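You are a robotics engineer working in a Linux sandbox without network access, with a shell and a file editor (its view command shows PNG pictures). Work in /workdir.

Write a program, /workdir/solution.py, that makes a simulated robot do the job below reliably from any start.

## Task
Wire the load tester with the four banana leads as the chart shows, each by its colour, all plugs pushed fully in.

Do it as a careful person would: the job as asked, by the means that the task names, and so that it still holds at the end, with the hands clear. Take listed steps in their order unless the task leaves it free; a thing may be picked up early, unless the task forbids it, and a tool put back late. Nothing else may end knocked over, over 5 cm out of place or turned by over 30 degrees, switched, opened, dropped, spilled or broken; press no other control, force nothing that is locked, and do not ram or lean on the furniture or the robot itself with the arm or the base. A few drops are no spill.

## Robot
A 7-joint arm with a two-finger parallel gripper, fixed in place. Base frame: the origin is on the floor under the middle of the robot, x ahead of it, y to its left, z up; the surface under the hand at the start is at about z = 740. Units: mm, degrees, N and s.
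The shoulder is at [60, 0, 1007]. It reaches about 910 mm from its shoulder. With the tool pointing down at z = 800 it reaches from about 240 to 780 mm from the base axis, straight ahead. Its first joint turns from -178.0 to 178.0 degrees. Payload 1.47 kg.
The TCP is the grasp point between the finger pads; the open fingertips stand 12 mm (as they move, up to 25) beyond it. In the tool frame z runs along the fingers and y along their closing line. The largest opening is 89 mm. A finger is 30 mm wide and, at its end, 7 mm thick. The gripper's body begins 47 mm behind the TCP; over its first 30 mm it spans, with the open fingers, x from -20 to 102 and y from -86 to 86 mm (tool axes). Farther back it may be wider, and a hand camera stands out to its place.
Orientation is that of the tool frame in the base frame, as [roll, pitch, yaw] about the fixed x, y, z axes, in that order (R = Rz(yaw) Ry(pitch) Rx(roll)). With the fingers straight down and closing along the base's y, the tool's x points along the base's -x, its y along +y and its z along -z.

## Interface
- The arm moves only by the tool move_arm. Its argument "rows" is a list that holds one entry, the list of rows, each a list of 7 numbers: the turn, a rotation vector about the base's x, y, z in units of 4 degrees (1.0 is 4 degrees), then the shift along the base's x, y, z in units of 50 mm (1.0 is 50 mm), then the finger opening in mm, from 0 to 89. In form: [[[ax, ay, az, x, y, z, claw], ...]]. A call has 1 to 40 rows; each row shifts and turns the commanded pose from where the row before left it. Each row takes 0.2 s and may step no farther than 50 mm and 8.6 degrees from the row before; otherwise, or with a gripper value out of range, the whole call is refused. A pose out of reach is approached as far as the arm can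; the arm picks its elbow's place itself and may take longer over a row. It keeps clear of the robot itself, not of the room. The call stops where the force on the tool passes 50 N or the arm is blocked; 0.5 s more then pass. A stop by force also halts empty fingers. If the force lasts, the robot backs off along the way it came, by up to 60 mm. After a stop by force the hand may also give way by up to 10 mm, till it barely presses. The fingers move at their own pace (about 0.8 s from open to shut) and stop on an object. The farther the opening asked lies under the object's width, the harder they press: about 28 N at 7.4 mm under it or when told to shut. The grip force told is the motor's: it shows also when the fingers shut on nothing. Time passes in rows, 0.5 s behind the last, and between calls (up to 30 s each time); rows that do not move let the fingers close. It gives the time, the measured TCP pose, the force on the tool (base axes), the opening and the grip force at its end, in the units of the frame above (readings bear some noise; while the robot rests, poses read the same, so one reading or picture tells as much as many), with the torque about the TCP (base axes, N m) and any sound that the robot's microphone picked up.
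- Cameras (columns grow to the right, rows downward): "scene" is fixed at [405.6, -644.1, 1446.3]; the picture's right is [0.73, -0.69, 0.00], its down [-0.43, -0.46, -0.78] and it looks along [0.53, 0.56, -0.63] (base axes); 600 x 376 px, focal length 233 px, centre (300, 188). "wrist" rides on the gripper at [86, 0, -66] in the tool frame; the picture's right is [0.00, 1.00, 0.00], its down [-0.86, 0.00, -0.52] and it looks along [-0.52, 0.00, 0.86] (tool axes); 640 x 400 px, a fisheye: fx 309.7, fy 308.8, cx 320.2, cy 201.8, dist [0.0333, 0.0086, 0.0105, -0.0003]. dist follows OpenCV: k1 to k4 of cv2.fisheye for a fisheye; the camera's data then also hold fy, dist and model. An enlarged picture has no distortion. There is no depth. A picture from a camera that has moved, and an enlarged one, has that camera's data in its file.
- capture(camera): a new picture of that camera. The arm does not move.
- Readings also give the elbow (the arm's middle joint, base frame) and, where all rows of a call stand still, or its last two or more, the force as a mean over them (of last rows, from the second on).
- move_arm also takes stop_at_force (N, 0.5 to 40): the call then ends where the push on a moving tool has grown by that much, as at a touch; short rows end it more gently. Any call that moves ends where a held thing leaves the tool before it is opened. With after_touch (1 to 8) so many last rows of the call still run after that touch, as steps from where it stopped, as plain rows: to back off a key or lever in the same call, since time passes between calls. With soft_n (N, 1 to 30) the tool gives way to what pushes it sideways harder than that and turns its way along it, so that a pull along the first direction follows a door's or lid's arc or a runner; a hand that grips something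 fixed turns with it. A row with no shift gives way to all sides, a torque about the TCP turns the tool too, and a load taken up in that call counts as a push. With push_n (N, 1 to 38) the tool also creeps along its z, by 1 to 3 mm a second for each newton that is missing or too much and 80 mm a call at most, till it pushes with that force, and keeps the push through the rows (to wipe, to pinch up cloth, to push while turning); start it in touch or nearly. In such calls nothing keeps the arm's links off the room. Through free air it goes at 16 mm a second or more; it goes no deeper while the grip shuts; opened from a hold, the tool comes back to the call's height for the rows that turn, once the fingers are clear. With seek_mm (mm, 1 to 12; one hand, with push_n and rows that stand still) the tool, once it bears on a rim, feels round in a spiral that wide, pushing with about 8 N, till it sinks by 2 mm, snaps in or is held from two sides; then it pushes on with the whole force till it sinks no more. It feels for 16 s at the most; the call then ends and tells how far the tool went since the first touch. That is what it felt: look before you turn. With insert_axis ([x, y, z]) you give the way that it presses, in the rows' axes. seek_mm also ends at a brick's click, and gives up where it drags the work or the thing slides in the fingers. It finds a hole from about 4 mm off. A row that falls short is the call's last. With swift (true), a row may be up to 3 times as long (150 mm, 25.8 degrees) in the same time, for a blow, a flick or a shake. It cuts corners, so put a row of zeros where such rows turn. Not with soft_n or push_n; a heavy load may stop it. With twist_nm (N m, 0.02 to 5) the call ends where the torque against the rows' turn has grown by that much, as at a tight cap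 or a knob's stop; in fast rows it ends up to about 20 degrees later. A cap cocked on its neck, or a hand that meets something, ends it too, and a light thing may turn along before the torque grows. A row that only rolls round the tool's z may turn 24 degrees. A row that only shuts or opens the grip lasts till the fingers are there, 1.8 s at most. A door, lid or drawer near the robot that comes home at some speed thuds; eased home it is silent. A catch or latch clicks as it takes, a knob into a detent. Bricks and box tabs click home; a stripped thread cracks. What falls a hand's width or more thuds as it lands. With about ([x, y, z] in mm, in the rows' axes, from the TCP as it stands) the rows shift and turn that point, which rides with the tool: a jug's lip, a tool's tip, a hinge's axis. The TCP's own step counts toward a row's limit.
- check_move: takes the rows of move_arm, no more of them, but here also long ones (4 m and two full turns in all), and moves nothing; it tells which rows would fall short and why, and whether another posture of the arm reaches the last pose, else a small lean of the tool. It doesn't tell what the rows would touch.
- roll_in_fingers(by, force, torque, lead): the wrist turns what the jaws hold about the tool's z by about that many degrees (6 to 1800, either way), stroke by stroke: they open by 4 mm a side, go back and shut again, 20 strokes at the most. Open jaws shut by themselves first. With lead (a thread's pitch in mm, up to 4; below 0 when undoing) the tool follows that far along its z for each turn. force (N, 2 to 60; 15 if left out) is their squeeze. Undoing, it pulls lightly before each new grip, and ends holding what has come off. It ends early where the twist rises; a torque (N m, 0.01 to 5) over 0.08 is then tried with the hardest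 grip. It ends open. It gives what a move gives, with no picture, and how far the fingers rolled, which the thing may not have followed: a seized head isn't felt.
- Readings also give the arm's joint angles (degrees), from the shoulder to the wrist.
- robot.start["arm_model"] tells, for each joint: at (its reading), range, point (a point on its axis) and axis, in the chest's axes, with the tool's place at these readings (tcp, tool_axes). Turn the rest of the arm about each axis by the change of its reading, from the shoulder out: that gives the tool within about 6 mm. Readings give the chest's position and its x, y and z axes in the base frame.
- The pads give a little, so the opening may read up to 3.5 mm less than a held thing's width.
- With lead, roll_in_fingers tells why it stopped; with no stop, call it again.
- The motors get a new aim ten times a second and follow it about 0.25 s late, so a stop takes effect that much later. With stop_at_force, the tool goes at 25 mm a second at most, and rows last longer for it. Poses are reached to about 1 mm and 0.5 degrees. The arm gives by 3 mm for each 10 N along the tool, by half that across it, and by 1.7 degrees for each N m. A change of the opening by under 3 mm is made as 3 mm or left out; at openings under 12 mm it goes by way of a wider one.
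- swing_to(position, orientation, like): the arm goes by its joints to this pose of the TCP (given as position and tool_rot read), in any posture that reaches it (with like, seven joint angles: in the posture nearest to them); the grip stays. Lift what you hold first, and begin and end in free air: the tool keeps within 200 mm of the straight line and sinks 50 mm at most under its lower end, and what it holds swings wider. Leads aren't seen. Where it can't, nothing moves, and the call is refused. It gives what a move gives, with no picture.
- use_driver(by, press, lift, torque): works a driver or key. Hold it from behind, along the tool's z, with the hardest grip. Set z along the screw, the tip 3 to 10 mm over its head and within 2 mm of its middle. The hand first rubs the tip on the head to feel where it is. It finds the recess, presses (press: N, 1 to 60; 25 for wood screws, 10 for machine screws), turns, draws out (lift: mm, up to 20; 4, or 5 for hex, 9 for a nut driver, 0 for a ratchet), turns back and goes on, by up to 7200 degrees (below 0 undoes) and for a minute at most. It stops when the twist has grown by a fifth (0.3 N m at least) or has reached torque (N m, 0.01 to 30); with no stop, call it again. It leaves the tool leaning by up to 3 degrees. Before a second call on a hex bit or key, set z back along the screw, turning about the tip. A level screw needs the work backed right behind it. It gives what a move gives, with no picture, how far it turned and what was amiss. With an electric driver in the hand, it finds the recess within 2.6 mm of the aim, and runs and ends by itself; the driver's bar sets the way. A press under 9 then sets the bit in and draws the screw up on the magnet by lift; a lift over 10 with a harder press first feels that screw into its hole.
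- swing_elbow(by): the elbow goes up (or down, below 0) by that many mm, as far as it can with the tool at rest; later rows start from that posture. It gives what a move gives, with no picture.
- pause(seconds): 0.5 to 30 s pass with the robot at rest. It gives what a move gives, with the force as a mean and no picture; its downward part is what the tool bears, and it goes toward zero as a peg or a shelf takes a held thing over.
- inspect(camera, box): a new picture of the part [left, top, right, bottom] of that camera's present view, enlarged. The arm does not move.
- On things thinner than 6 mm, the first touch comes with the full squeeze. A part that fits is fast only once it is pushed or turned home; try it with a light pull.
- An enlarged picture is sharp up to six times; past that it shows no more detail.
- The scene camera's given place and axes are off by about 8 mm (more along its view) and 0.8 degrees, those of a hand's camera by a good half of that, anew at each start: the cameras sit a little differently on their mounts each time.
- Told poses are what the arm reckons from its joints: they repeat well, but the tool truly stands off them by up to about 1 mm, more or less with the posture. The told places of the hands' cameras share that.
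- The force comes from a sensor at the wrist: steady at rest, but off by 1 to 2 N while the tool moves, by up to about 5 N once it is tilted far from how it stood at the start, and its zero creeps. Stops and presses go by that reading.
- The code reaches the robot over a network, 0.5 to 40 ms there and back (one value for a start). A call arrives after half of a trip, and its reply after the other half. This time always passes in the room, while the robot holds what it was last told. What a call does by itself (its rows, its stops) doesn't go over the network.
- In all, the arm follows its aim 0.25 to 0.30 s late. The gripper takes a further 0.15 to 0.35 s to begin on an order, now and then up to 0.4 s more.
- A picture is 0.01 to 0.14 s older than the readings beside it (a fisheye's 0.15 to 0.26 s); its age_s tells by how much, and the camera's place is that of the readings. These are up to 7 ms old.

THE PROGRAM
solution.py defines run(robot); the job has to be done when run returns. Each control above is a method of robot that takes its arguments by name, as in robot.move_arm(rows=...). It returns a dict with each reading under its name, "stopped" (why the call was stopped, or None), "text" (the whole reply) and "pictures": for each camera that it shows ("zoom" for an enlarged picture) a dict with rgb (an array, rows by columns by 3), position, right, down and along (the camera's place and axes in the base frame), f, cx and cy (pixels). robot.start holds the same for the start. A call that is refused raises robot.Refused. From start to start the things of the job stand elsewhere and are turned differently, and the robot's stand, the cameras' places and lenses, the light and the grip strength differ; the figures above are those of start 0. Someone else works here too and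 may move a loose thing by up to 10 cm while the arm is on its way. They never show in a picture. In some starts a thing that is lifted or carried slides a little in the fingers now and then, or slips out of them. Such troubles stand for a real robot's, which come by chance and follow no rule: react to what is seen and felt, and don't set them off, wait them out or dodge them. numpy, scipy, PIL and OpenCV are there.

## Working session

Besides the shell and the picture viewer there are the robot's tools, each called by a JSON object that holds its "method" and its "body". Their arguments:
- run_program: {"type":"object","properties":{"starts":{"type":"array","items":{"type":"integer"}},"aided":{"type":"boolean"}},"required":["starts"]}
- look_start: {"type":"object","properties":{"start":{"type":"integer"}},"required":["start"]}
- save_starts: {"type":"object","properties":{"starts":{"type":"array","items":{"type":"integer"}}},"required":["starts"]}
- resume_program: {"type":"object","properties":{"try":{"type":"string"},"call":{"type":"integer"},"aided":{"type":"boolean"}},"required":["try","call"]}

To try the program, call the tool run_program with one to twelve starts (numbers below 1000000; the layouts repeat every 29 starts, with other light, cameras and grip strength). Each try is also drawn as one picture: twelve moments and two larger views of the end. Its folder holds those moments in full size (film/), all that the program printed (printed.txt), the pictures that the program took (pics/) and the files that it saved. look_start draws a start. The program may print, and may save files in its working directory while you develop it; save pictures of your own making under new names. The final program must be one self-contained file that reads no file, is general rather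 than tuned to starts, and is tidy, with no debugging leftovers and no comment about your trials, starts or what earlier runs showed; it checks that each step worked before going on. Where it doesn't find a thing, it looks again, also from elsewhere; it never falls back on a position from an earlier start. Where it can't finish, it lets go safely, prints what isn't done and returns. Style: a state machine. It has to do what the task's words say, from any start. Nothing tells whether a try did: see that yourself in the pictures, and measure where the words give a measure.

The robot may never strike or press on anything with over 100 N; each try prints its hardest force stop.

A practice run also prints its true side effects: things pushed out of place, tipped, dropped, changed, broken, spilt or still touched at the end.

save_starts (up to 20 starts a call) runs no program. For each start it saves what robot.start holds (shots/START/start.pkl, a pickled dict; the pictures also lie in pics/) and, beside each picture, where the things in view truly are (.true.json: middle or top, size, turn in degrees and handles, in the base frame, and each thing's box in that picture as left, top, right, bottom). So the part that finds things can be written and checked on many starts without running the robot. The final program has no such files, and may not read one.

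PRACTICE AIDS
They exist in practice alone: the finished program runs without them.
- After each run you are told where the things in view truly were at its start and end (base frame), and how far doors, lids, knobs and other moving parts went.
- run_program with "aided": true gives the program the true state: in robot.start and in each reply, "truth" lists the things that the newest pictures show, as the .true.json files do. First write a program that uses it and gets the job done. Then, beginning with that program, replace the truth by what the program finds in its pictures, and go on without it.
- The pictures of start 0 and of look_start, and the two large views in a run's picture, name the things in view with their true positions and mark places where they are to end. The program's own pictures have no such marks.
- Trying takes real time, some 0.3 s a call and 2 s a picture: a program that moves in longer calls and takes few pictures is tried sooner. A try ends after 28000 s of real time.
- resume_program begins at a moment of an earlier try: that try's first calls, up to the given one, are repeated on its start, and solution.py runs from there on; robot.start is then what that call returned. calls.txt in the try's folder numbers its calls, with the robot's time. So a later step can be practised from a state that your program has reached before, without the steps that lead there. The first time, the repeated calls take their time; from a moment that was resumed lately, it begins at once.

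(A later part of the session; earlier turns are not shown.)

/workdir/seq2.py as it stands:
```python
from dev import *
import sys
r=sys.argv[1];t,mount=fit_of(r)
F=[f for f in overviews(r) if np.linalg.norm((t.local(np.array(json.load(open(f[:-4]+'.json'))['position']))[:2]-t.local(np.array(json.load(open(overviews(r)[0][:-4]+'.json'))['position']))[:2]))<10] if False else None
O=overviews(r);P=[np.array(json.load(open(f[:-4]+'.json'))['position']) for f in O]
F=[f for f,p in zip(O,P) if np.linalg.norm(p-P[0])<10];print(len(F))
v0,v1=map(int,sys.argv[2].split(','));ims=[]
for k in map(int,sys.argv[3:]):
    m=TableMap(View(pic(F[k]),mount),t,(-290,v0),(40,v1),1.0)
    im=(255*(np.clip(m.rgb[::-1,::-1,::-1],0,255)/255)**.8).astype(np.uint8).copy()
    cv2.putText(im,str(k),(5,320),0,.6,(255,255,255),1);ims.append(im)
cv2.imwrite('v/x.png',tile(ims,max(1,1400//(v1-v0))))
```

{"method": "run_program", "body": {"starts": [32,67,58,59,60,61,62,63,68,69,70,72]}}

```text
start 32: the program ran to its end; ended at 1025 s after 628 calls; force stops 0; side effects: none; picture: runs/028_start32/film.png
truly, at the start (base frame, mm): blue banana lead middle [334.0, 279.0, 743.0]; blue banana plug middle [355.0, 399.0, 746.0], turned 157.0 degrees; blue banana plug middle [406.0, 385.0, 746.0], turned 152.0 degrees; red banana lead middle [376.0, 220.0, 744.0]; red banana plug middle [470.0, 302.0, 746.0], turned 124.0 degrees; red banana plug middle [492.0, 264.0, 746.0], turned 121.0 degrees; black banana lead middle [444.0, 171.0, 743.0]; black banana plug middle [540.0, 251.0, 746.0], turned 118.0 degrees; black banana plug middle [564.0, 205.0, 746.0], turned 118.0 degrees; yellow banana lead middle [514.0, 76.0, 743.0]; yellow banana plug middle [604.0, 163.0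, 746.0], turned 122.0 degrees; yellow banana plug middle [632.0, 118.0, 746.0], turned 122.0 degrees; brass thumb nut middle [115.0, 433.0, 752.0], turned 135.0 degrees
truly, at the end (base frame, mm): blue banana lead middle [524.0, 187.0, 774.0]; blue banana plug middle [603.0, 251.0, 780.0], turned 135.0 degrees; blue banana plug middle [642.0, 212.0, 780.0], turned -45.0 degrees; red banana lead middle [372.0, 319.0, 762.0]; red banana plug middle [441.0, 413.0, 780.0], turned -45.0 degrees; red banana plug middle [480.0, 374.0, 780.0], turned -45.0 degrees; black banana lead middle [404.0, 299.0, 763.0]; black banana plug middle [399.0, 456.0, 780.0], turned 135.0 degrees; black banana plug middle [561.0, 293.0, 780.0], turned 135.0 degrees; yellow banana lead middle [526.0, 177.0, 762.0]; yellow banana plug middle [522.0, 332.0, 780.0], turned 135.0 degrees; yellow banana plug middle [685.0, 169.0, 780.0], turned 135.0 degrees; wiring chart middle [640.0, 483.0, 873.0], turned -45.0 degrees
All eight plugs are fully in.

start 67: the program ran to its end; ended at 757 s after 505 calls; force stops 0; side effects: none; picture: runs/028_start67/film.png
truly, at the start (base frame, mm): blue banana lead middle [322.0, 201.0, 741.0]; blue banana plug middle [386.0, 308.0, 746.0], turned 138.0 degrees; blue banana plug middle [428.0, 269.0, 746.0], turned 134.0 degrees; red banana lead middle [427.0, 236.0, 744.0]; red banana plug middle [482.0, 341.0, 746.0], turned 136.0 degrees; red banana plug middle [533.0, 314.0, 746.0], turned 135.0 degrees; black banana lead middle [515.0, 154.0, 743.0]; black banana plug middle [576.0, 263.0, 746.0], turned 139.0 degrees; black banana plug middle [615.0, 229.0, 746.0], turned 139.0 degrees; yellow banana lead middle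 [576.0, 88.0, 743.0]; yellow banana plug middle [673.0, 167.0, 746.0], turned 117.0 degrees; yellow banana plug middle [696.0, 121.0, 746.0], turned 117.0 degrees; blue capacitor middle [281.0, 557.0, 772.0], turned 135.0 degrees; orange terminal plug middle [240.0, 516.0, 759.0], turned 135.0 degrees; brass thumb nut middle [186.0, 433.0, 752.0], turned 135.0 degrees; blue capacitor middle [324.0, 600.0, 772.0], turned 135.0 degrees
truly, at the end (base frame, mm): blue banana lead middle [617.0, 145.0, 770.0]; blue banana plug middle [674.0, 251.0, 780.0], turned 135.0 degrees; blue banana plug middle [713.0, 212.0, 780.0], turned -45.0 degrees; red banana lead middle [442.0, 313.0, 760.0]; red banana plug middle [512.0, 413.0, 780.0], turned 135.0 degrees; red banana plug middle [550.0, 374.0, 780.0], turned 135.0 degrees; black banana lead middle [474.0, 300.0, 764.0]; black banana plug middle [469.0, 456.0, 780.0], turned 135.0 degrees; black banana plug middle [632.0, 293.0, 780.0], turned 135.0 degrees; yellow banana lead middle [598.0, 176.0, 762.0]; yellow banana plug middle [593.0, 332.0, 780.0], turned 135.0 degrees; yellow banana plug middle [756.0, 169.0, 780.0], turned 135.0 degrees; wiring chart middle [749.0, 447.0, 873.0], turned -46.0 degrees
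All eight plugs are fully in.

start 58: the program ran to its end; ended at 654 s after 433 calls; force stops 0; side effects: none; picture: runs/028_start58/film.png
truly, at the start (base frame, mm): blue banana lead middle [279.0, 287.0, 743.0]; blue banana plug middle [321.0, 405.0, 746.0], turned 148.0 degrees; blue banana plug middle [365.0, 377.0, 746.0], turned 148.0 degrees; red banana lead middle [370.0, 250.0, 743.0]; red banana plug middle [448.0, 348.0, 746.0], turned 130.0 degrees; red banana plug middle [481.0, 308.0, 746.0], turned 130.0 degrees; black banana lead middle [460.0, 151.0, 743.0]; black banana plug middle [516.0, 263.0, 746.0], turned 142.0 degrees; black banana plug middle [556.0, 231.0, 746.0], turned 142.0 degrees; yellow banana lead middle [547.0, 76.0, 743.0]; yellow banana plug middle [612.0, 183.0, 746.0], turned 137.0 degrees; yellow banana plug middle [650.0, 147.0, 746.0], turned 137.0 degrees; blue capacitor middle [211.0, 557.0, 772.0], turned 135.0 degrees; orange terminal plug middle [170.0, 516.0, 759.0], turned 135.0 degrees; brass thumb nut middle [115.0, 433.0, 752.0], turned 135.0 degrees
truly, at the end (base frame, mm): blue banana lead middle [548.0, 143.0, 772.0]; blue banana plug middle [604.0, 251.0, 780.0], turned 135.0 degrees; blue banana plug middle [642.0, 212.0, 780.0], turned -45.0 degrees; red banana lead middle [371.0, 313.0, 760.0]; red banana plug middle [441.0, 413.0, 780.0], turned 135.0 degrees; red banana plug middle [480.0, 374.0, 780.0], turned 135.0 degrees; black banana lead middle [404.0, 300.0, 764.0]; black banana plug middle [398.0, 456.0, 780.0], turned 135.0 degrees; black banana plug middle [561.0, 293.0, 780.0], turned 135.0 degrees; yellow banana lead middle [527.0, 177.0, 762.0];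 yellow banana plug middle [522.0, 332.0, 780.0], turned 135.0 degrees; yellow banana plug middle [685.0, 169.0, 780.0], turned 135.0 degrees; wiring chart middle [680.0, 451.0, 873.0], turned -45.0 degrees
All eight plugs are fully in.

start 59: the program ran to its end; ended at 628 s after 424 calls; force stops 0; side effects: none; picture: runs/028_start59/film.png
truly, at the start (base frame, mm): blue banana lead middle [392.0, 200.0, 743.0]; blue banana plug middle [415.0, 323.0, 746.0], turned 158.0 degrees; blue banana plug middle [463.0, 303.0, 746.0], turned 158.0 degrees; red banana lead middle [479.0, 96.0, 743.0]; red banana plug middle [515.0, 216.0, 746.0], turned 151.0 degrees; red banana plug middle [561.0, 192.0, 746.0], turned 151.0 degrees; black banana lead middle [568.0, 39.0, 743.0]; black banana plug middle [621.0, 152.0, 746.0], turned 143.0 degrees; black banana plug middle [662.0, 121.0, 746.0], turned 143.0 degrees; yellow banana lead middle [664.0, -35.0, 743.0]; yellow banana plug middle [725.0, 74.0, 746.0], turned 139.0 degrees; yellow banana plug middle [764.0, 39.0, 746.0], turned 139.0 degrees
truly, at the end (base frame, mm): blue banana lead middle [603.0, 87.0, 770.0]; blue banana plug middle [674.0, 180.0, 780.0], turned 135.0 degrees; blue banana plug middle [713.0, 141.0, 780.0], turned -45.0 degrees; red banana lead middle [442.0, 242.0, 760.0]; red banana plug middle [512.0, 343.0, 780.0], turned 135.0 degrees; red banana plug middle [550.0, 304.0, 780.0], turned 135.0 degrees; black banana lead middle [474.0, 229.0, 764.0]; black banana plug middle [469.0, 385.0, 780.0], turned 135.0 degrees; black banana plug middle [632.0, 222.0, 780.0], turned 135.0 degrees; yellow banana lead middle [609.0, 110.0, 770.0]; yellow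 banana plug middle [755.0, 99.0, 780.0], turned 135.0 degrees; yellow banana plug middle [593.0, 261.0, 780.0], turned 135.0 degrees; wiring chart middle [754.0, 376.0, 873.0], turned -44.0 degrees
All eight plugs are fully in.

start 60: the program ran to its end; ended at 615 s after 413 calls; force stops 0; side effects: none; picture: runs/028_start60/film.png
truly, at the start (base frame, mm): blue banana lead middle [51.0, 319.0, 743.0]; blue banana plug middle [84.0, 440.0, 746.0], turned 153.0 degrees; blue banana plug middle [130.0, 416.0, 746.0], turned 153.0 degrees; red banana lead middle [170.0, 394.0, 743.0]; red banana plug middle [152.0, 518.0, 746.0], turned 176.0 degrees; red banana plug middle [204.0, 514.0, 746.0], turned 176.0 degrees; black banana lead middle [308.0, 373.0, 743.0]; black banana plug middle [280.0, 495.0, 746.0], turned -179.0 degrees; black banana plug middle [332.0, 496.0, 746.0], turned -179.0 degrees; yellow banana lead middle [510.0, 397.0, 743.0]; yellow banana plug middle [475.0, 517.0, 746.0], turned -176.0 degrees; yellow banana plug middle [526.0, 521.0, 746.0], turned -176.0 degrees
truly, at the end (base frame, mm): blue banana lead middle [375.0, 443.0, 764.0]; blue banana plug middle [350.0, 554.0, 780.0], turned -180.0 degrees; blue banana plug middle [405.0, 554.0, 780.0], turned -1.0 degrees; red banana lead middle [163.0, 443.0, 779.0]; red banana plug middle [120.0, 554.0, 780.0], turned 180.0 degrees; red banana plug middle [175.0, 554.0, 780.0], turned -180.0 degrees; black banana lead middle [175.0, 448.0, 761.0]; black banana plug middle [60.0, 554.0, 780.0], turned -180.0 degrees; black banana plug middle [290.0, 554.0, 780.0], turned 180.0 degrees; yellow banana lead middle [352.0, 457.0, 771.0]; yellow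 banana plug middle [465.0, 554.0, 780.0], turned 180.0 degrees; yellow banana plug middle [235.0, 554.0, 780.0], turned -180.0 degrees; wiring chart middle [269.0, 750.0, 873.0], turned 0.0 degrees
All eight plugs are fully in.

start 61: the program ran to its end; ended at 753 s after 520 calls; force stops 0; side effects: none; picture: runs/028_start61/film.png
truly, at the start (base frame, mm): blue banana lead middle [334.0, 279.0, 743.0]; blue banana plug middle [355.0, 399.0, 746.0], turned 157.0 degrees; blue banana plug middle [406.0, 385.0, 746.0], turned 152.0 degrees; red banana lead middle [376.0, 220.0, 744.0]; red banana plug middle [470.0, 302.0, 746.0], turned 124.0 degrees; red banana plug middle [492.0, 264.0, 746.0], turned 121.0 degrees; black banana lead middle [444.0, 171.0, 743.0]; black banana plug middle [540.0, 251.0, 746.0], turned 118.0 degrees; black banana plug middle [564.0, 205.0, 746.0], turned 118.0 degrees; yellow banana lead middle [514.0, 76.0, 743.0]; yellow banana plug middle [604.0, 163.0, 746.0], turned 122.0 degrees; brass thumb nut middle [115.0, 433.0, 752.0], turned 135.0 degrees; orange terminal plug middle [170.0, 516.0, 759.0], turned 135.0 degrees; brass thumb nut middle [73.0, 476.0, 752.0], turned 135.0 degrees; blue capacitor middle [211.0, 557.0, 772.0], turned 135.0 degrees; capacitor block middle [211.0, 557.0, 747.0], turned -45.0 degrees
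truly, at the end (base frame, mm): blue banana lead middle [546.0, 144.0, 772.0]; blue banana plug middle [604.0, 251.0, 780.0], turned 135.0 degrees; blue banana plug middle [642.0, 212.0, 780.0], turned -45.0 degrees; red banana lead middle [372.0, 320.0, 763.0]; red banana plug middle [441.0, 413.0, 780.0], turned -45.0 degrees; red banana plug middle [480.0, 374.0, 780.0], turned -45.0 degrees; black banana lead middle [404.0, 300.0, 764.0]; black banana plug middle [399.0, 456.0, 780.0], turned 135.0 degrees; black banana plug middle [561.0, 293.0, 780.0], turned 135.0 degrees; yellow banana lead middle [528.0, 176.0, 762.0]; yellow banana plug middle [522.0, 332.0, 780.0], turned 135.0 degrees; yellow banana plug middle [685.0, 169.0, 780.0], turned 135.0 degrees; wiring chart middle [640.0, 483.0, 873.0], turned -45.0 degrees
All eight plugs are fully in.

start 62: the program ran to its end; ended at 673 s after 470 calls; force stops 0; side effects: none; picture: runs/028_start62/film.png
truly, at the start (base frame, mm): blue banana lead middle [384.0, 2.0, 744.0]; blue banana plug middle [494.0, 62.0, 746.0], turned -58.0 degrees; blue banana plug middle [497.0, 22.0, 747.0], turned -84.0 degrees; red banana lead middle [344.0, -75.0, 744.0]; red banana plug middle [468.0, -102.0, 746.0], turned 69.0 degrees; red banana plug middle [444.0, -147.0, 746.0], turned 64.0 degrees; black banana lead middle [379.0, -256.0, 743.0]; black banana plug middle [497.0, -215.0, 746.0], turned 97.0 degrees; black banana plug middle [504.0, -267.0, 746.0], turned 97.0 degrees; yellow banana lead middle [366.0, -345.0, 743.0]; yellow banana plug middle [491.0, -337.0, 746.0], turned 82.0 degrees; yellow banana plug middle [484.0, -388.0, 746.0], turned 82.0 degrees; red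 scrap tray middle [383.0, -550.0, 755.0], turned -90.0 degrees; orange relay middle [398.0, -685.0, 831.0], turned 90.0 degrees; clear cover middle [398.0, -735.0, 848.0], turned -90.0 degrees
truly, at the end (base frame, mm): blue banana lead middle [439.0, -271.0, 764.0]; blue banana plug middle [554.0, -250.0, 780.0], turned -90.0 degrees; blue banana plug middle [554.0, -304.0, 780.0], turned -90.0 degrees; red banana lead middle [434.0, -41.0, 760.0]; red banana plug middle [554.0, -19.0, 780.0], turned 90.0 degrees; red banana plug middle [554.0, -74.0, 780.0], turned 90.0 degrees; black banana lead middle [447.0, -74.0, 764.0]; black banana plug middle [554.0, 40.0, 780.0], turned 90.0 degrees; black banana plug middle [554.0, -189.0, 780.0], turned 90.0 degrees; yellow banana lead middle [447.0, -248.0, 765.0]; yellow banana plug middle [554.0, -134.0, 780.0], turned 90.0 degrees; yellow banana plug middle [554.0, -364.0, 780.0], turned 90.0 degrees; wiring chart middle [744.0, -157.0, 873.0], turned -90.0 degrees
All eight plugs are fully in.

start 63: the program ran to its end; ended at 717 s after 473 calls; force stops 0; side effects: none; picture: runs/028_start63/film.png
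truly, at the start (base frame, mm): blue banana lead middle [346.0, -23.0, 744.0]; blue banana plug middle [465.0, 37.0, 746.0], turned 111.0 degrees; blue banana plug middle [462.0, -18.0, 746.0], turned 103.0 degrees; red banana lead middle [377.0, -67.0, 743.0]; red banana plug middle [503.0, -76.0, 746.0], turned 73.0 degrees; red banana plug middle [485.0, -124.0, 746.0], turned 83.0 degrees; black banana lead middle [357.0, -241.0, 743.0]; black banana plug middle [480.0, -220.0, 746.0], turned 88.0 degrees; black banana plug middle [478.0, -272.0, 746.0], turned 88.0 degrees; yellow banana lead middle [343.0, -363.0, 743.0]; yellow banana plug middle [457.0, -312.0, 746.0], turned 102.0 degrees; yellow banana plug middle [468.0, -363.0, 746.0], turned 102.0 degrees; wiring chart middle [744.0, -181.0, 873.0], turned -90.0 degrees; red scrap tray middle [383.0, -550.0, 755.0], turned -90.0 degrees
truly, at the end (base frame, mm): blue banana lead middle [440.0, -287.0, 769.0]; blue banana plug middle [554.0, -250.0, 780.0], turned 90.0 degrees; blue banana plug middle [554.0, -304.0, 780.0], turned -90.0 degrees; red banana lead middle [434.0, -41.0, 760.0]; red banana plug middle [554.0, -19.0, 780.0], turned 90.0 degrees; red banana plug middle [554.0, -74.0, 780.0], turned 90.0 degrees; black banana lead middle [447.0, -74.0, 764.0]; black banana plug middle [554.0, 40.0, 780.0], turned 90.0 degrees; black banana plug middle [554.0, -189.0, 780.0], turned 90.0 degrees; yellow banana lead middle [448.0, -248.0, 762.0]; yellow banana plug middle [554.0, -135.0, 780.0], turned 90.0 degrees; yellow banana plug middle [554.0, -365.0, 780.0], turned 90.0 degrees; wiring chart middle [744.0, -181.0, 873.0], turned -90.0 degrees
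All eight plugs are fully in.

start 68: the program ran to its end; ended at 740 s after 491 calls; force stops 0; side effects: none; picture: runs/028_start68/film.png
truly, at the start (base frame, mm): blue banana lead middle [299.0, 340.0, 743.0]; blue banana plug middle [396.0, 419.0, 746.0], turned 117.0 degrees; blue banana plug middle [419.0, 372.0, 746.0], turned 117.0 degrees; red banana lead middle [355.0, 272.0, 743.0]; red banana plug middle [467.0, 327.0, 746.0], turned 104.0 degrees; red banana plug middle [480.0, 277.0, 746.0], turned 104.0 degrees; black banana lead middle [486.0, 145.0, 745.0]; black banana plug middle [539.0, 239.0, 746.0], turned 134.0 degrees; black banana plug middle [565.0, 252.0, 746.0], turned 147.0 degrees; yellow banana lead middle [505.0, 117.0, 743.0]; yellow banana plug middle [613.0, 188.0, 746.0], turned 108.0 degrees; yellow banana plug middle [625.0, 130.0, 746.0], turned 115.0 degrees; red scrap tray middle [730.0, -47.0, 755.0], turned -45.0 degrees; orange relay middle [837.0, -132.0, 831.0], turned 135.0 degrees
truly, at the end (base frame, mm): blue banana lead middle [579.0, 181.0, 771.0]; blue banana plug middle [639.0, 286.0, 780.0], turned 135.0 degrees; blue banana plug middle [678.0, 247.0, 780.0], turned -45.0 degrees; red banana lead middle [407.0, 348.0, 760.0]; red banana plug middle [476.0, 449.0, 780.0], turned 135.0 degrees; red banana plug middle [515.0, 410.0, 780.0], turned 135.0 degrees; black banana lead middle [439.0, 335.0, 764.0]; black banana plug middle [434.0, 491.0, 780.0], turned 135.0 degrees; black banana plug middle [596.0, 328.0, 780.0], turned 135.0 degrees; yellow banana lead middle [563.0, 212.0, 762.0]; yellow banana plug middle [558.0, 367.0, 780.0], turned 135.0 degrees; yellow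 banana plug middle [720.0, 205.0, 780.0], turned 135.0 degrees; wiring chart middle [700.0, 504.0, 873.0], turned -45.0 degrees
All eight plugs are fully in.

start 69: the program ran to its end; ended at 619 s after 418 calls; force stops 0; side effects: none; picture: runs/028_start69/film.png
truly, at the start (base frame, mm): blue banana lead middle [257.0, 274.0, 743.0]; blue banana plug middle [270.0, 399.0, 746.0], turned 162.0 degrees; blue banana plug middle [319.0, 382.0, 746.0], turned 162.0 degrees; red banana lead middle [378.0, 247.0, 743.0]; red banana plug middle [436.0, 357.0, 746.0], turned 141.0 degrees; red banana plug middle [476.0, 325.0, 746.0], turned 141.0 degrees; black banana lead middle [394.0, 169.0, 743.0]; black banana plug middle [478.0, 261.0, 746.0], turned 125.0 degrees; black banana plug middle [508.0, 219.0, 746.0], turned 125.0 degrees; yellow banana lead middle [538.0, 38.0, 743.0]; yellow banana plug middle [583.0, 154.0, 746.0], turned 147.0 degrees; yellow banana plug middle [627.0, 126.0, 746.0], turned 147.0 degrees; brass thumb nut middle [80.0, 469.0, 752.0], turned 135.0 degrees; orange terminal plug middle [134.0, 552.0, 759.0], turned 135.0 degrees; blue capacitor middle [175.0, 593.0, 772.0], turned 135.0 degrees; brass thumb nut middle [37.0, 511.0, 752.0], turned 135.0 degrees
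truly, at the end (base frame, mm): blue banana lead middle [512.0, 178.0, 771.0]; blue banana plug middle [568.0, 286.0, 780.0], turned 135.0 degrees; blue banana plug middle [607.0, 247.0, 780.0], turned -45.0 degrees; red banana lead middle [335.0, 350.0, 760.0]; red banana plug middle [405.0, 449.0, 780.0], turned 135.0 degrees; red banana plug middle [444.0, 410.0, 780.0], turned 135.0 degrees; black banana lead middle [368.0, 335.0, 764.0]; black banana plug middle [363.0, 491.0, 780.0], turned 135.0 degrees; black banana plug middle [526.0, 328.0, 780.0], turned 135.0 degrees; yellow banana lead middle [492.0, 212.0, 761.0]; yellow banana plug middle [487.0, 367.0, 780.0], turned 135.0 degrees; yellow banana plug middle [649.0, 205.0, 780.0], turned 135.0 degrees; wiring chart middle [645.0, 486.0, 873.0], turned -45.0 degrees
All eight plugs are fully in.

start 70: the program ran to its end; ended at 675 s after 443 calls; force stops 0; side effects: none; picture: runs/028_start70/film.png
truly, at the start (base frame, mm): blue banana lead middle [234.0, 352.0, 743.0]; blue banana plug middle [328.0, 434.0, 746.0], turned 119.0 degrees; blue banana plug middle [353.0, 389.0, 746.0], turned 119.0 degrees; red banana lead middle [339.0, 218.0, 744.0]; red banana plug middle [434.0, 305.0, 746.0], turned 122.0 degrees; red banana plug middle [448.0, 264.0, 746.0], turned 126.0 degrees; black banana lead middle [386.0, 167.0, 744.0]; black banana plug middle [492.0, 229.0, 746.0], turned 109.0 degrees; black banana plug middle [513.0, 181.0, 746.0], turned 109.0 degrees; yellow banana lead middle [511.0, 41.0, 743.0]; yellow banana plug middle [557.0, 157.0, 746.0], turned 146.0 degrees; yellow banana plug middle [600.0, 128.0, 746.0], turned 146.0 degrees; wiring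 chart middle [680.0, 451.0, 873.0], turned -45.0 degrees; blue capacitor middle [211.0, 557.0, 772.0], turned 135.0 degrees; blue capacitor middle [253.0, 600.0, 772.0], turned 135.0 degrees; orange terminal plug middle [170.0, 516.0, 759.0], turned 135.0 degrees
truly, at the end (base frame, mm): blue banana lead middle [546.0, 144.0, 772.0]; blue banana plug middle [604.0, 251.0, 780.0], turned 135.0 degrees; blue banana plug middle [642.0, 212.0, 780.0], turned -45.0 degrees; red banana lead middle [364.0, 354.0, 763.0]; red banana plug middle [441.0, 413.0, 780.0], turned 135.0 degrees; red banana plug middle [480.0, 374.0, 780.0], turned 135.0 degrees; black banana lead middle [399.0, 305.0, 763.0]; black banana plug middle [398.0, 456.0, 780.0], turned 135.0 degrees; black banana plug middle [561.0, 293.0, 780.0], turned 135.0 degrees; yellow banana lead middle [528.0, 176.0, 762.0]; yellow banana plug middle [522.0, 332.0, 780.0], turned 135.0 degrees; yellow banana plug middle [685.0, 169.0, 780.0], turned 135.0 degrees; wiring chart middle [680.0, 451.0, 873.0], turned -45.0 degrees
All eight plugs are fully in.

start 72: the program ran to its end; ended at 652 s after 439 calls; force stops 0; side effects: none; picture: runs/028_start72/film.png
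truly, at the start (base frame, mm): blue banana lead middle [337.0, 283.0, 743.0]; blue banana plug middle [418.0, 378.0, 746.0], turned 127.0 degrees; blue banana plug middle [450.0, 336.0, 746.0], turned 127.0 degrees; red banana lead middle [403.0, 145.0, 743.0]; red banana plug middle [467.0, 253.0, 746.0], turned 138.0 degrees; red banana plug middle [505.0, 218.0, 746.0], turned 138.0 degrees; black banana lead middle [509.0, 79.0, 743.0]; black banana plug middle [575.0, 184.0, 746.0], turned 136.0 degrees; black banana plug middle [613.0, 148.0, 746.0], turned 136.0 degrees; yellow banana lead middle [567.0, -14.0, 743.0]; yellow banana plug middle [625.0, 97.0, 746.0], turned 140.0 degrees; yellow banana plug middle [665.0, 64.0, 746.0], turned 140.0 degrees; red scrap tray middle [730.0, -118.0, 755.0], turned -45.0 degrees; orange relay middle [837.0, -203.0, 831.0], turned 135.0 degrees
truly, at the end (base frame, mm): blue banana lead middle [579.0, 110.0, 771.0]; blue banana plug middle [639.0, 215.0, 780.0], turned 135.0 degrees; blue banana plug middle [678.0, 176.0, 780.0], turned -45.0 degrees; red banana lead middle [407.0, 278.0, 760.0]; red banana plug middle [476.0, 378.0, 780.0], turned 135.0 degrees; red banana plug middle [515.0, 339.0, 780.0], turned 135.0 degrees; black banana lead middle [439.0, 264.0, 764.0]; black banana plug middle [434.0, 420.0, 780.0], turned 135.0 degrees; black banana plug middle [596.0, 258.0, 780.0], turned 135.0 degrees; yellow banana lead middle [563.0, 141.0, 762.0]; yellow banana plug middle [558.0, 297.0, 780.0], turned 135.0 degrees; yellow banana plug middle [720.0, 134.0, 780.0], turned 135.0 degrees; wiring chart middle [715.0, 416.0, 873.0], turned -45.0 degrees
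All eight plugs are fully in.
```

```bash
cd /workdir; python3 sm.py runs/028_* | cut -c1-220; for r in runs/028_*; do echo $r $(grep ALIGN $r/log.txt | sed 's/.*\] \([0-9.]*\) felt.*/\1/' | sort -n | head -3 | tr '\n' ' ') $(grep -c FIT $r/log.txt) $(grep FIT $r/log.txt | tail -1) $(grep -c "fell short" $r/log.txt); done
```

```text
--- 028_start32
red(-68,43)-11° s-0.1 SET DOWN -80 60 0 aside 
red(-79,1)-14° s-0.0 SET DOWN -95 25 0 aside 
bla(-55,-42)-16° s-0.1 SET DOWN -80 -10 -12 aside 
yel(-83,-201)-13° s-0.4 SET DOWN -95 -220 0 aside 
bla(-69,-92)-17° s-0.1 SET DOWN -80 -45 0 aside 
yel(-71,-150)-13° s-0.2 SET DOWN -80 -185 0 aside 
blu(-81,194)22° s-0.0 h[-1.3 0.0 1]0.89 f0.9 snap >5 home 16.9 19 
blu(-57,136)46° s-0.1 h[-1.0 -0.2 0]0.94 f1.0 snap >6 home 16.8 21 
red(-78,43)18° s-0.2 h[-0.3 0.3 1]0.93 f1.4 snap >1 home 17.3 22 
red(-75,16)-57° @-15.0 o40 s-1.1 h[5.1 0.1 1]0.87 f2.3 snap >2 home 16.8 20 
bla(-69,-12)-11° s-0.1 h[-1.1 -0.3 0]0.9 f0.3 snap >0 home 17.3 22 
bla(-72,-45)-52° o34 s-0.7 h[-0.2 -0.0 1]0.91 f1.4 snap >4 home 17.0 21 
yel(-69,-186)-7° TOW@-165.0(-226,-140) by182>(-256.,85.) s-0.2 TOW width 2.3 
yel(-163,-49)-62° o36 s-0.9 h[2.1 0.2 1]0.85 f1.3 snap >3 home 16.9 20 
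yel(-215,-113)-66° o34 sw(-9,8) s2.8 SET DOWN -170 -75 0 
yel(-155,-93)-61° TOW@-75.0(-189,-27) by90>(-256.,40.) s-0.1 TOW width 3.2 
yel(-243,-48)-107° REV s-0.1 SET DOWN -170 -85 168 
yel(-152,-105)-59° TOW@-105.0(-198,-11) by102>(-256.,75.) s-0.3 TOW width 2.9 
yel(-224,-47)-98° REV s-0.1 SET DOWN -170 -85 168 
yel(-151,-106)-60° TOW@-125.0(-207,6) by106>(-256.,100.) s-0.2 TOW width 2.9 
yel(-214,-22)-79° REV s-0.1 SET DOWN -170 -85 168 
yel(-156,-95)-46° o25 s-0.0 h[-0.9 0.1 1]0.92 f1.3 snap >7 home 16.9 20 
seats 0:1.0/0.25 1:0.25/1.0 2:1.25/0.0 3:0.25/1.0 4:1.0/0.5 5:0.25/1.0 6:0.75/0.0 7:-0.25/0.5
--- 028_start58
yel(-49,-193)2° s-0.3 SET DOWN -80 -220 0 aside 
bla(-57,-68)7° s-0.2 SET DOWN -80 -50 -12 aside 
yel(-52,-141)2° s-0.2 SET DOWN -80 -185 0 aside 
blu(-100,222)13° s-0.4 h[-0.3 -0.2 0]0.91 f2.1 snap >5 home 16.9 22 
blu(-88,156)55° s-0.2 h[-1.2 -0.1 1]0.9 f1.1 snap >6 home 17.0 20 
red(-50,91)-6° s-0.4 h[-0.7 0.0 0]0.92 f1.7 snap >1 home 17.1 21 
red(-55,39)-6° s-0.1 h[-1.4 0.1 0]0.81 f0.9 snap >2 home 17.0 21 
bla(-63,-16)7° s-0.4 h[-0.3 -0.0 0]0.86 f1.6 snap >0 home 17.3 20 
bla(-69,-52)-52° o34 s-0.9 h[1.2 -0.4 1]0.89 f1.7 snap >4 home 17.7 20 
yel(-67,-186)-5° s-0.1 h[-1.1 -0.0 1]0.82 f1.2 snap >3 home 16.9 22 
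yel(-80,-224)-58° o27 s-0.3 h[0.1 -0.0 0]0.94 f1.8 snap >7 home 17.0 19 
seats 0:0.25/0.0 1:-0.5/1.0 2:0.5/-0.25 3:-0.25/1.0 4:0.25/0.0 5:-0.75/0.75 6:0.25/0.0 7:-0.5/0.5
--- 028_start59
red(-82,2)16° s0.0 SET DOWN -80 25 20 aside 
bla(-67,-69)9° s0.0 SET DOWN -80 -10 0 aside 
bla(-59,-120)8° s0.2 SET DOWN -80 -45 0 aside 
blu(-92,198)23° s0.1 h[-1.1 0.4 -0]0.91 f0.9 snap >5 home 17.0 20 
blu(-73,139)52° s0.0 h[-1.2 0.6 0]0.9 f1.2 snap >6 home 16.8 22 
red(-96,52)16° s0.1 h[-1.7 0.7 0]0.93 f0.9 snap >1 home 17.0 19 
red(-62,21)-16° s0.3 h[-1.5 0.7 1]0.82 f0.8 snap >2 home 17.0 21 
bla(-70,-8)19° s0.2 h[-1.3 0.9 0]0.89 f1.2 snap >0 home 17.2 20 
bla(-60,-44)-49° o27 s0.2 h[-1.8 0.6 0]0.9 f0.6 snap >4 home 16.9 24 
yel(-47,-197)4° s0.2 h[-3.3 0.4 -0]0.93 f0.3 snap >7 home 17.2 22 
yel(-41,-251)8° s0.3 h[-2.9 0.4 -0]0.83 f1.4 snap >3 home 17.0 22 
seats 0:0.5/0.25 1:-0.25/1.0 2:1.0/0.0 3:-0.25/0.75 4:0.75/0.0 5:-0.5/1.0 6:0.25/-0.5 7:-0.75/0.25
--- 028_start60
bla(-68,-70)1° s0.0 SET DOWN -140 -45 0 aside 
blu(-124,177)-27° o27 s-0.4 h[-0.8 -0.3 1]0.91 f1.0 snap >5 home 17.3 20 
blu(-120,138)68° sw(4,11) s3.7 SET DOWN -140 145 0 
blu(-130,149)53° s0.0 h[-0.4 -0.4 -0]0.91 f1.3 snap >6 home 17.1 19 
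red(-46,110)-1° s-0.1 h[-1.8 -0.4 0]0.92 f0.4 snap >1 home 17.1 20 
red(-49,57)-4° s0.0 h[-1.1 -0.4 0]0.8 f0.5 snap >2 home 17.1 20 
bla(-84,-19)-8° s0.3 h[-1.2 -0.5 -0]0.89 f0.3 snap >0 home 16.9 21 
bla(-118,-49)-65° o34 s-0.7 h[-1.1 -0.6 0]0.88 f0.9 snap >4 home 17.0 20 
yel(-45,-212)4° s-0.2 h[-2.4 -0.6 0]0.92 f1.0 snap >7 home 17.0 20 
yel(-36,-266)9° s0.1 h[-0.7 -0.5 0]0.82 f1.1 snap >3 home 17.0 22 
seats 0:0.5/0.25 1:-0.25/1.0 2:0.5/-0.5 3:-0.25/0.25 4:0.5/0.0 5:0.0/0.75 6:0.75/0.0 7:0.0/0.5
--- 028_start61
red(-67,43)-11° s-0.6 SET DOWN -80 60 0 aside 
red(-78,1)-14° s-0.5 SET DOWN -95 25 0 aside 
bla(-54,-42)-17° s-0.5 SET DOWN -80 -5 0 aside 
yel(-83,-200)-13° s-0.6 SET DOWN -95 -220 0 aside 
bla(-69,-92)-17° s-0.7 SET DOWN -80 -45 0 aside 
yel(-71,-150)-13° s-0.4 SET DOWN -80 -185 0 aside 
blu(-80,194)22° s-0.6 h[-1.3 0.5 -0]0.88 f1.0 snap >5 home 17.1 19 
blu(-56,136)46° s-0.5 h[-0.1 0.2 1]0.92 f1.2 snap >6 home 17.1 22 
red(-77,43)18° s-0.4 h[-1.7 0.3 0]0.95 f1.4 snap >1 home 17.0 20 
red(-70,19)-54° @-15.0 o38 sw(0,0) s-1.2 h[3.3 0.4 0]0.86 f2.3 snap >2 home 17.5 22 
bla(-69,-5)-2° s-0.7 h[-1.0 0.2 0]0.89 f2.1 snap >0 home 17.2 23 
bla(-72,-44)-52° o34 s-1.5 h[0.1 0.5 1]0.88 f2.2 snap >4 home 16.9 26 
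yel(-68,-186)-6° s-0.4 h[-1.8 0.4 0]0.88 f1.5 snap >3 home 16.9 21 
yel(-86,-224)-26° s-0.4 h[-1.8 0.5 0]0.95 f0.5 snap >7 home 17.3 20 PRESS width 7.5 >2 short 17.9 37 
seats 0:-0.5/-0.75 1:-0.75/0.25 2:1.5/0.5 3:0.75/1.5 2:0.75/-0.25 3:-0.5/0.75 4:0.75/0.25 5:0.0/1.5 6:0.75/0.0 7:-0.25/0.75
--- 028_start62
bla(-66,-53)8° s-0.4 SET DOWN -80 -10 0 aside 
bla(-59,-105)7° s-0.3 SET DOWN -80 -45 0 aside 
blu(-70,225)32° s-0.2 h[-1.2 0.2 0]0.93 f0.9 snap >5 home 17.5 23 
blu(-74,181)58° s-0.3 h[-0.3 0.4 1]0.92 f1.7 snap >6 home 17.0 21 
red(-95,61)-21° s-0.3 h[-0.1 0.3 2]0.95 f1.4 snap >1 home 17.3 21 
red(-117,9)-40° o25 s-0.4 h[0.5 0.4 1]0.88 f1.6 snap >2 home 17.0 22 
bla(-69,-9)12° s-0.3 h[-0.8 0.1 1]0.89 f0.9 snap >0 home 16.9 23 
bla(-65,-44)-50° o29 s-0.8 h[0.5 0.2 3]0.94 h[-0.6 0.0 -1]0.88 f1.0 snap >4 home 17.0 20 
yel(-72,-174)-8° s-0.2 h[-0.3 -0.1 1]0.87 f1.4 snap >3 home 17.2 19 
yel(-94,-222)-38° s-0.2 h[0.0 0.2 0]0.94 f1.6 snap >7 home 17.0 20 PRESS width 7.7 >1 short 17.1 34 PRESS width 7.7 >3 short 17.3 35 
seats 0:1.25/0.25 1:0.75/1.25 1:1.25/1.75 2:1.5/0.0 3:0.5/1.5 3:0.5/1.75 4:0.75/0.25 5:0.25/1.25 6:1.25/0.0 7:0.5/1.25
--- 028_start63
yel(-96,-200)12° s-0.3 SET DOWN -110 -220 0 aside 
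bla(-84,-58)-2° s-0.4 SET DOWN -95 -10 0 aside 
yel(-106,-150)12° s-0.3 SET DOWN -125 -185 0 aside 
bla(-86,-110)-2° s-0.3 SET DOWN -95 -45 0 aside 
blu(-99,200)21° s-0.2 h[-0.2 0.1 2]0.88 f1.1 snap >5 home 17.0 21 
blu(-98,133)54° sw(0,0) s-0.2 h[-0.3 0.3 0]0.91 f1.5 snap >6 home 16.8 30 
red(-62,85)-14° s-0.2 h[-0.8 0.3 0]0.91 f0.9 snap >1 home 17.3 20 
red(-76,34)-18° s0.0 h[-1.3 0.5 0]0.78 f0.9 snap >2 home 17.0 22 
bla(-83,-9)6° s-0.2 h[-0.4 0.1 0]0.88 f1.8 snap >0 home 17.0 22 
bla(-81,-42)-54° o29 s-0.6 h[0.6 0.2 1]0.92 f1.3 snap >4 home 17.0 20 
yel(-113,-185)-0° s0.0 h[-2.2 0.5 0]0.78 f0.5 snap >3 home 17.0 21 
yel(-99,-225)-22° s0.2 h[-1.1 -0.0 0]0.89 f0.1 snap >7 home 17.2 19 PRESS width 7.5 >6 short 17.5 34 
seats 0:0.75/0.0 1:-0.25/1.0 2:1.0/0.25 3:0.25/1.0 4:0.75/0.25 5:0.25/1.0 6:1.25/0.75 7:0.5/1.25 6:1.0/0.0 7:0.0/1.0
--- 028_start67
yel(-84,-195)-18° s-0.1 SET DOWN -95 -220 0 aside 
yel(-69,-145)-18° s-0.3 SET DOWN -80 -185 0 aside 
bla(-66,-60)4° s-0.0 SET DOWN -80 -45 0 aside 
blu(-172,158)3° s-0.3 h[-0.9 0.6 0]0.9 f1.5 snap >5 home 16.8 26 
blu(-168,94)33° TOW@-225.0(-221,-64) by164>(-201.,-110.) s-0.4 TOW width 2.4 
blu(-184,49)90° TOW@-55.0(-187,-6) by74>(-251.,-60.) s-0.1 TOW width 3.2 
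blu(-257,-3)107° TOW@-75.0(-235,-75) by70>(-256.,-150.) s-0.2 TOW width 3.6 
blu(-283,-83)137° sw(-0,0) s2.9 SET DOWN -170 30 20 
blu(-161,41)56° sw(0,0) s-0.3 h[-1.5 0.5 1]0.93 f1.5 snap >6 home 16.8 21 
red(-103,105)34° s-0.0 h[-2.0 0.3 1]0.91 f1.4 snap >1 home 16.9 23 
red(-67,36)-14° s-0.0 h[-1.5 0.4 2]0.86 f1.4 snap >2 home 16.9 22 
bla(-71,-6)15° s-0.2 h[-1.2 0.3 1]0.91 f2.1 snap >0 home 17.1 22 
bla(-60,-51)-50° o29 s-0.4 h[-0.9 0.5 1]0.88 f1.3 snap >4 home 17.3 20 
yel(-68,-186)-9° s-0.2 h[-1.1 0.6 1]0.84 f2.1 snap >3 home 17.0 22 
yel(-86,-223)-37° s-0.3 h[-2.5 0.6 0]0.92 f0.8 snap >7 home 17.1 21 
seats 0:0.25/-0.75 1:-0.5/0.25 2:0.25/-1.0 3:-0.75/0.0 4:0.25/-0.75 5:-0.75/0.25 6:0.5/-0.75 7:-0.5/0.0
--- 028_start68
yel(-130,-188)-20° s0.2 SET DOWN -140 -220 0 aside 
yel(-96,-138)-28° s-0.1 SET DOWN -110 -185 0 aside 
bla(-92,-61)22° @13.0 sw(0,0) s6.3 FAILED black 19.9 
bla(-114,-49)-1° @-15.0 sw(12,20) s-0.1 SET DOWN -174 -10 0 aside 
bla(-97,-63)18° s-0.1 SET DOWN -110 -45 0 aside 
blu(-88,178)-18° o29 s-0.3 h[0.1 0.5 0]0.91 f1.4 snap >5 home 16.8 20 
blu(-82,116)39° s-0.2 h[-0.3 1.0 -1]0.89 f2.1 snap >6 home 17.0 22 
red(-102,63)-31° o27 s-0.4 h[-0.3 0.5 0]0.93 f1.3 snap >1 home 17.8 19 
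red(-127,12)-43° o32 sw(0,0) s2.4 SET DOWN -125 30 0 
red(-107,21)-36° o29 s-0.3 h[0.5 0.7 0]0.79 f1.3 snap >2 home 17.0 22 
bla(-155,-4)20° s0.1 h[-0.8 0.8 -0]0.86 f1.0 snap >0 home 16.9 22 
bla(-108,-43)-61° o38 s-0.7 h[-1.2 0.6 0]0.88 f1.5 snap >4 home 16.9 19 
yel(-96,-188)-18° s0.1 h[-1.1 0.7 0]0.84 f0.8 snap >3 home 17.0 22 
yel(-126,-226)-50° o22 s-0.1 h[-1.1 0.9 0]0.92 f1.2 snap >7 home 17.1 22 
seats 0:0.25/-0.25 1:-0.25/0.75 2:0.5/-0.25 3:-0.25/0.5 4:0.5/0.25 5:0.0/0.75 6:0.75/-0.5 7:-0.25/0.25
--- 028_start69
red(-47,6)6° s-0.2 SET DOWN -80 25 0 aside 
bla(-90,-41)-10° s-0.2 SET DOWN -110 -10 0 aside 
bla(-99,-93)-9° s-0.1 SET DOWN -110 -45 0 aside 
blu(-141,204)27° s-0.3 h[-1.0 0.6 0]0.9 f1.1 snap >5 home 17.3 19 
blu(-115,142)64° s-0.5 h[-0.2 0.8 1]0.86 f2.2 snap >6 home 16.9 20 
red(-52,57)7° s1.8 h[-4.0 0.3 -1]0.9 f-1.0 snap >1 home 16.9 22 
red(-60,23)-14° s-0.3 h[-1.2 0.3 0]0.87 f1.2 snap >2 home 16.8 21 
bla(-100,-9)1° s-0.1 h[-1.5 0.7 -0]0.89 f1.2 snap >0 home 16.9 19 
bla(-101,-41)-59° o40 s-1.2 h[0.5 0.7 1]0.87 f2.7 snap >4 home 17.1 19 
yel(-92,-190)12° s-0.3 h[-1.6 0.6 0]0.79 f1.3 snap >3 home 17.0 22 
yel(-83,-246)-28° s0.0 h[-1.9 0.5 0]0.93 f0.6 snap >7 home 16.9 19 
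seats 0:0.0/-0.75 1:-0.5/0.0 2:0.75/-0.25 3:0.0/0.75 4:0.25/-0.25 5:-0.25/0.5 6:1.0/-0.5 7:0.0/0.25
--- 028_start70
yel(-98,-171)11° s0.0 SET DOWN -110 -220 0 aside 
bla(-104,-24)-25° s0.0 SET DOWN -110 -10 0 aside 
yel(-108,-120)11° s0.4 SET DOWN -125 -185 0 aside 
bla(-122,-72)-26° s0.1 SET DOWN -125 -45 0 aside 
blu(-74,237)-16° o32 s-0.3 h[-0.0 0.9 1]0.91 f1.5 snap >5 home 16.9 20 
blu(-72,167)49° s0.0 h[-1.1 0.8 0]0.89 f1.4 snap >6 home 17.0 20 
red(-91,71)-13° s0.1 h[-1.0 0.5 -0]0.93 f0.6 snap >1 home 17.3 21 
red(-90,19)-13° s0.1 h[-1.5 0.7 0]0.87 f1.2 snap >2 home 17.4 27 
bla(-88,-28)-47° o32 s-0.4 h[-0.1 0.6 0]0.89 f1.3 snap >0 home 17.0 21 
bla(-127,-41)-68° o40 s-0.8 h[-0.6 0.5 1]0.87 f1.9 snap >4 home 17.0 22 
yel(-113,-184)-6° s0.1 h[-1.7 0.8 -0]0.89 f0.9 snap >3 home 17.1 21 
yel(-101,-223)-28° s0.2 h[-1.5 0.6 0]0.92 f1.0 snap >7 home 16.9 22 
seats 0:0.5/0.25 1:0.0/1.0 2:0.75/0.0 3:0.0/1.0 4:0.5/0.0 5:-0.25/1.0 6:0.75/-0.25 7:-0.25/1.0
--- 028_start72
red(-102,9)3° s-0.1 SET DOWN -110 25 0 aside 
bla(-76,-64)0° s-0.2 SET DOWN -95 -10 0 aside 
bla(-76,-116)1° s-0.2 SET DOWN -95 -45 0 aside 
yel(-103,-161)6° s-0.1 SET DOWN -110 -180 0 aside 
blu(-50,184)-8° s-0.3 h[-1.3 0.2 -0]0.92 f0.6 snap >5 home 17.3 19 
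blu(-56,119)35° s-0.2 h[-0.6 0.1 0]0.89 f1.2 snap >6 home 16.9 21 
red(-104,61)3° s-0.2 h[-1.4 -0.0 -0]0.95 f0.7 snap >1 home 16.9 21 
red(-90,17)-28° s-0.3 h[-1.1 0.4 3]0.77 f0.7 snap >2 home 16.9 24 
bla(-84,-9)10° s-0.2 h[-1.0 0.0 -0]0.87 f0.8 snap >0 home 17.3 21 
bla(-78,-46)-53° o32 s-0.7 h[-0.0 -0.1 1]0.9 f1.2 snap >4 home 17.0 22 
yel(-99,-179)-0° s-0.2 h[-0.7 0.1 0]0.8 f1.2 snap >3 home 17.4 22 
yel(-98,-216)-34° s-0.6 h[-1.4 0.2 0]0.94 f1.3 snap >7 home 17.3 19 
seats 0:0.25/-0.25 1:-0.25/1.0 2:0.5/0.0 3:-0.25/0.75 4:0.25/-0.5 5:-0.5/0.5 6:0.25/-0.5 7:-0.25/0.0
runs/028_start32 0.84 0.84 0.84 5 FIT [549.722, 319.571, 44.943, 740.024] [0.172, 0.235, 0.393, -6.213, -3.766, 8.904] 0.23 0
runs/028_start58 0.84 0.85 0.86 5 FIT [550.555, 320.211, 44.926, 740.086] [-0.053, 0.074, 0.295, 5.004, 3.186, 3.565] 0.11 0
runs/028_start59 0.82 0.83 0.84 5 FIT [619.917, 248.698, 45.039, 739.975] [-0.185, 0.712, 0.143, -1.436, -5.012, -6.785] 0.1 0
runs/028_start60 0.84 0.85 0.86 5 FIT [262.977, 564.494, 89.888, 739.988] [-0.631, 0.067, 0.091, -1.463, 2.473, 6.481] 0.22 0
runs/028_start61 0.82 0.85 0.85 5 FIT [548.988, 320.384, 45.206, 740.595] [0.278, 0.069, -0.067, 2.573, -0.911, 1.284] 0.14 0
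runs/028_start62 0.84 0.85 0.85 5 FIT [565.669, -161.883, -0.075, 740.317] [-0.303, 0.108, 0.419, -0.263, -0.108, -1.036] 0.16 0
runs/028_start63 0.84 0.85 0.85 5 FIT [565.175, -162.17, 0.049, 740.043] [-0.231, -0.019, 0.356, -4.582, 2.568, 4.516] 0.1 0
runs/028_start67 0.85 0.85 0.85 5 FIT [619.667, 319.682, 45.164, 740.03] [-0.049, 0.153, -0.26, -5.718, -4.103, 9.491] 0.22 0
runs/028_start68 0.84 0.85 0.86 5 FIT [584.089, 355.726, 45.001, 739.908] [-0.503, 0.554, -0.298, -2.409, 2.8, -5.056] 0.1 0
runs/028_start69 0.86 0.86 0.86 5 FIT [513.393, 355.019, 45.026, 739.748] [-0.099, 0.163, 0.564, -6.18, 0.85, -1.085] 0.15 0
runs/028_start70 0.83 0.84 0.85 5 FIT [548.721, 319.557, 44.951, 739.761] [-0.475, -0.279, -0.039, 4.485, -6.027, -0.568] 0.19 0
runs/028_start72 0.87 0.87 0.87 5 FIT [584.331, 284.512, 45.026, 740.089] [-0.171, -0.243, 0.348, 3.206, 0.671, -3.004] 0.11 0
```

```bash
cd /workdir && python3 seq2.py runs/028_start32 -290,170 12 13 14 15 16 17 19 21 20
```

```text
22
```

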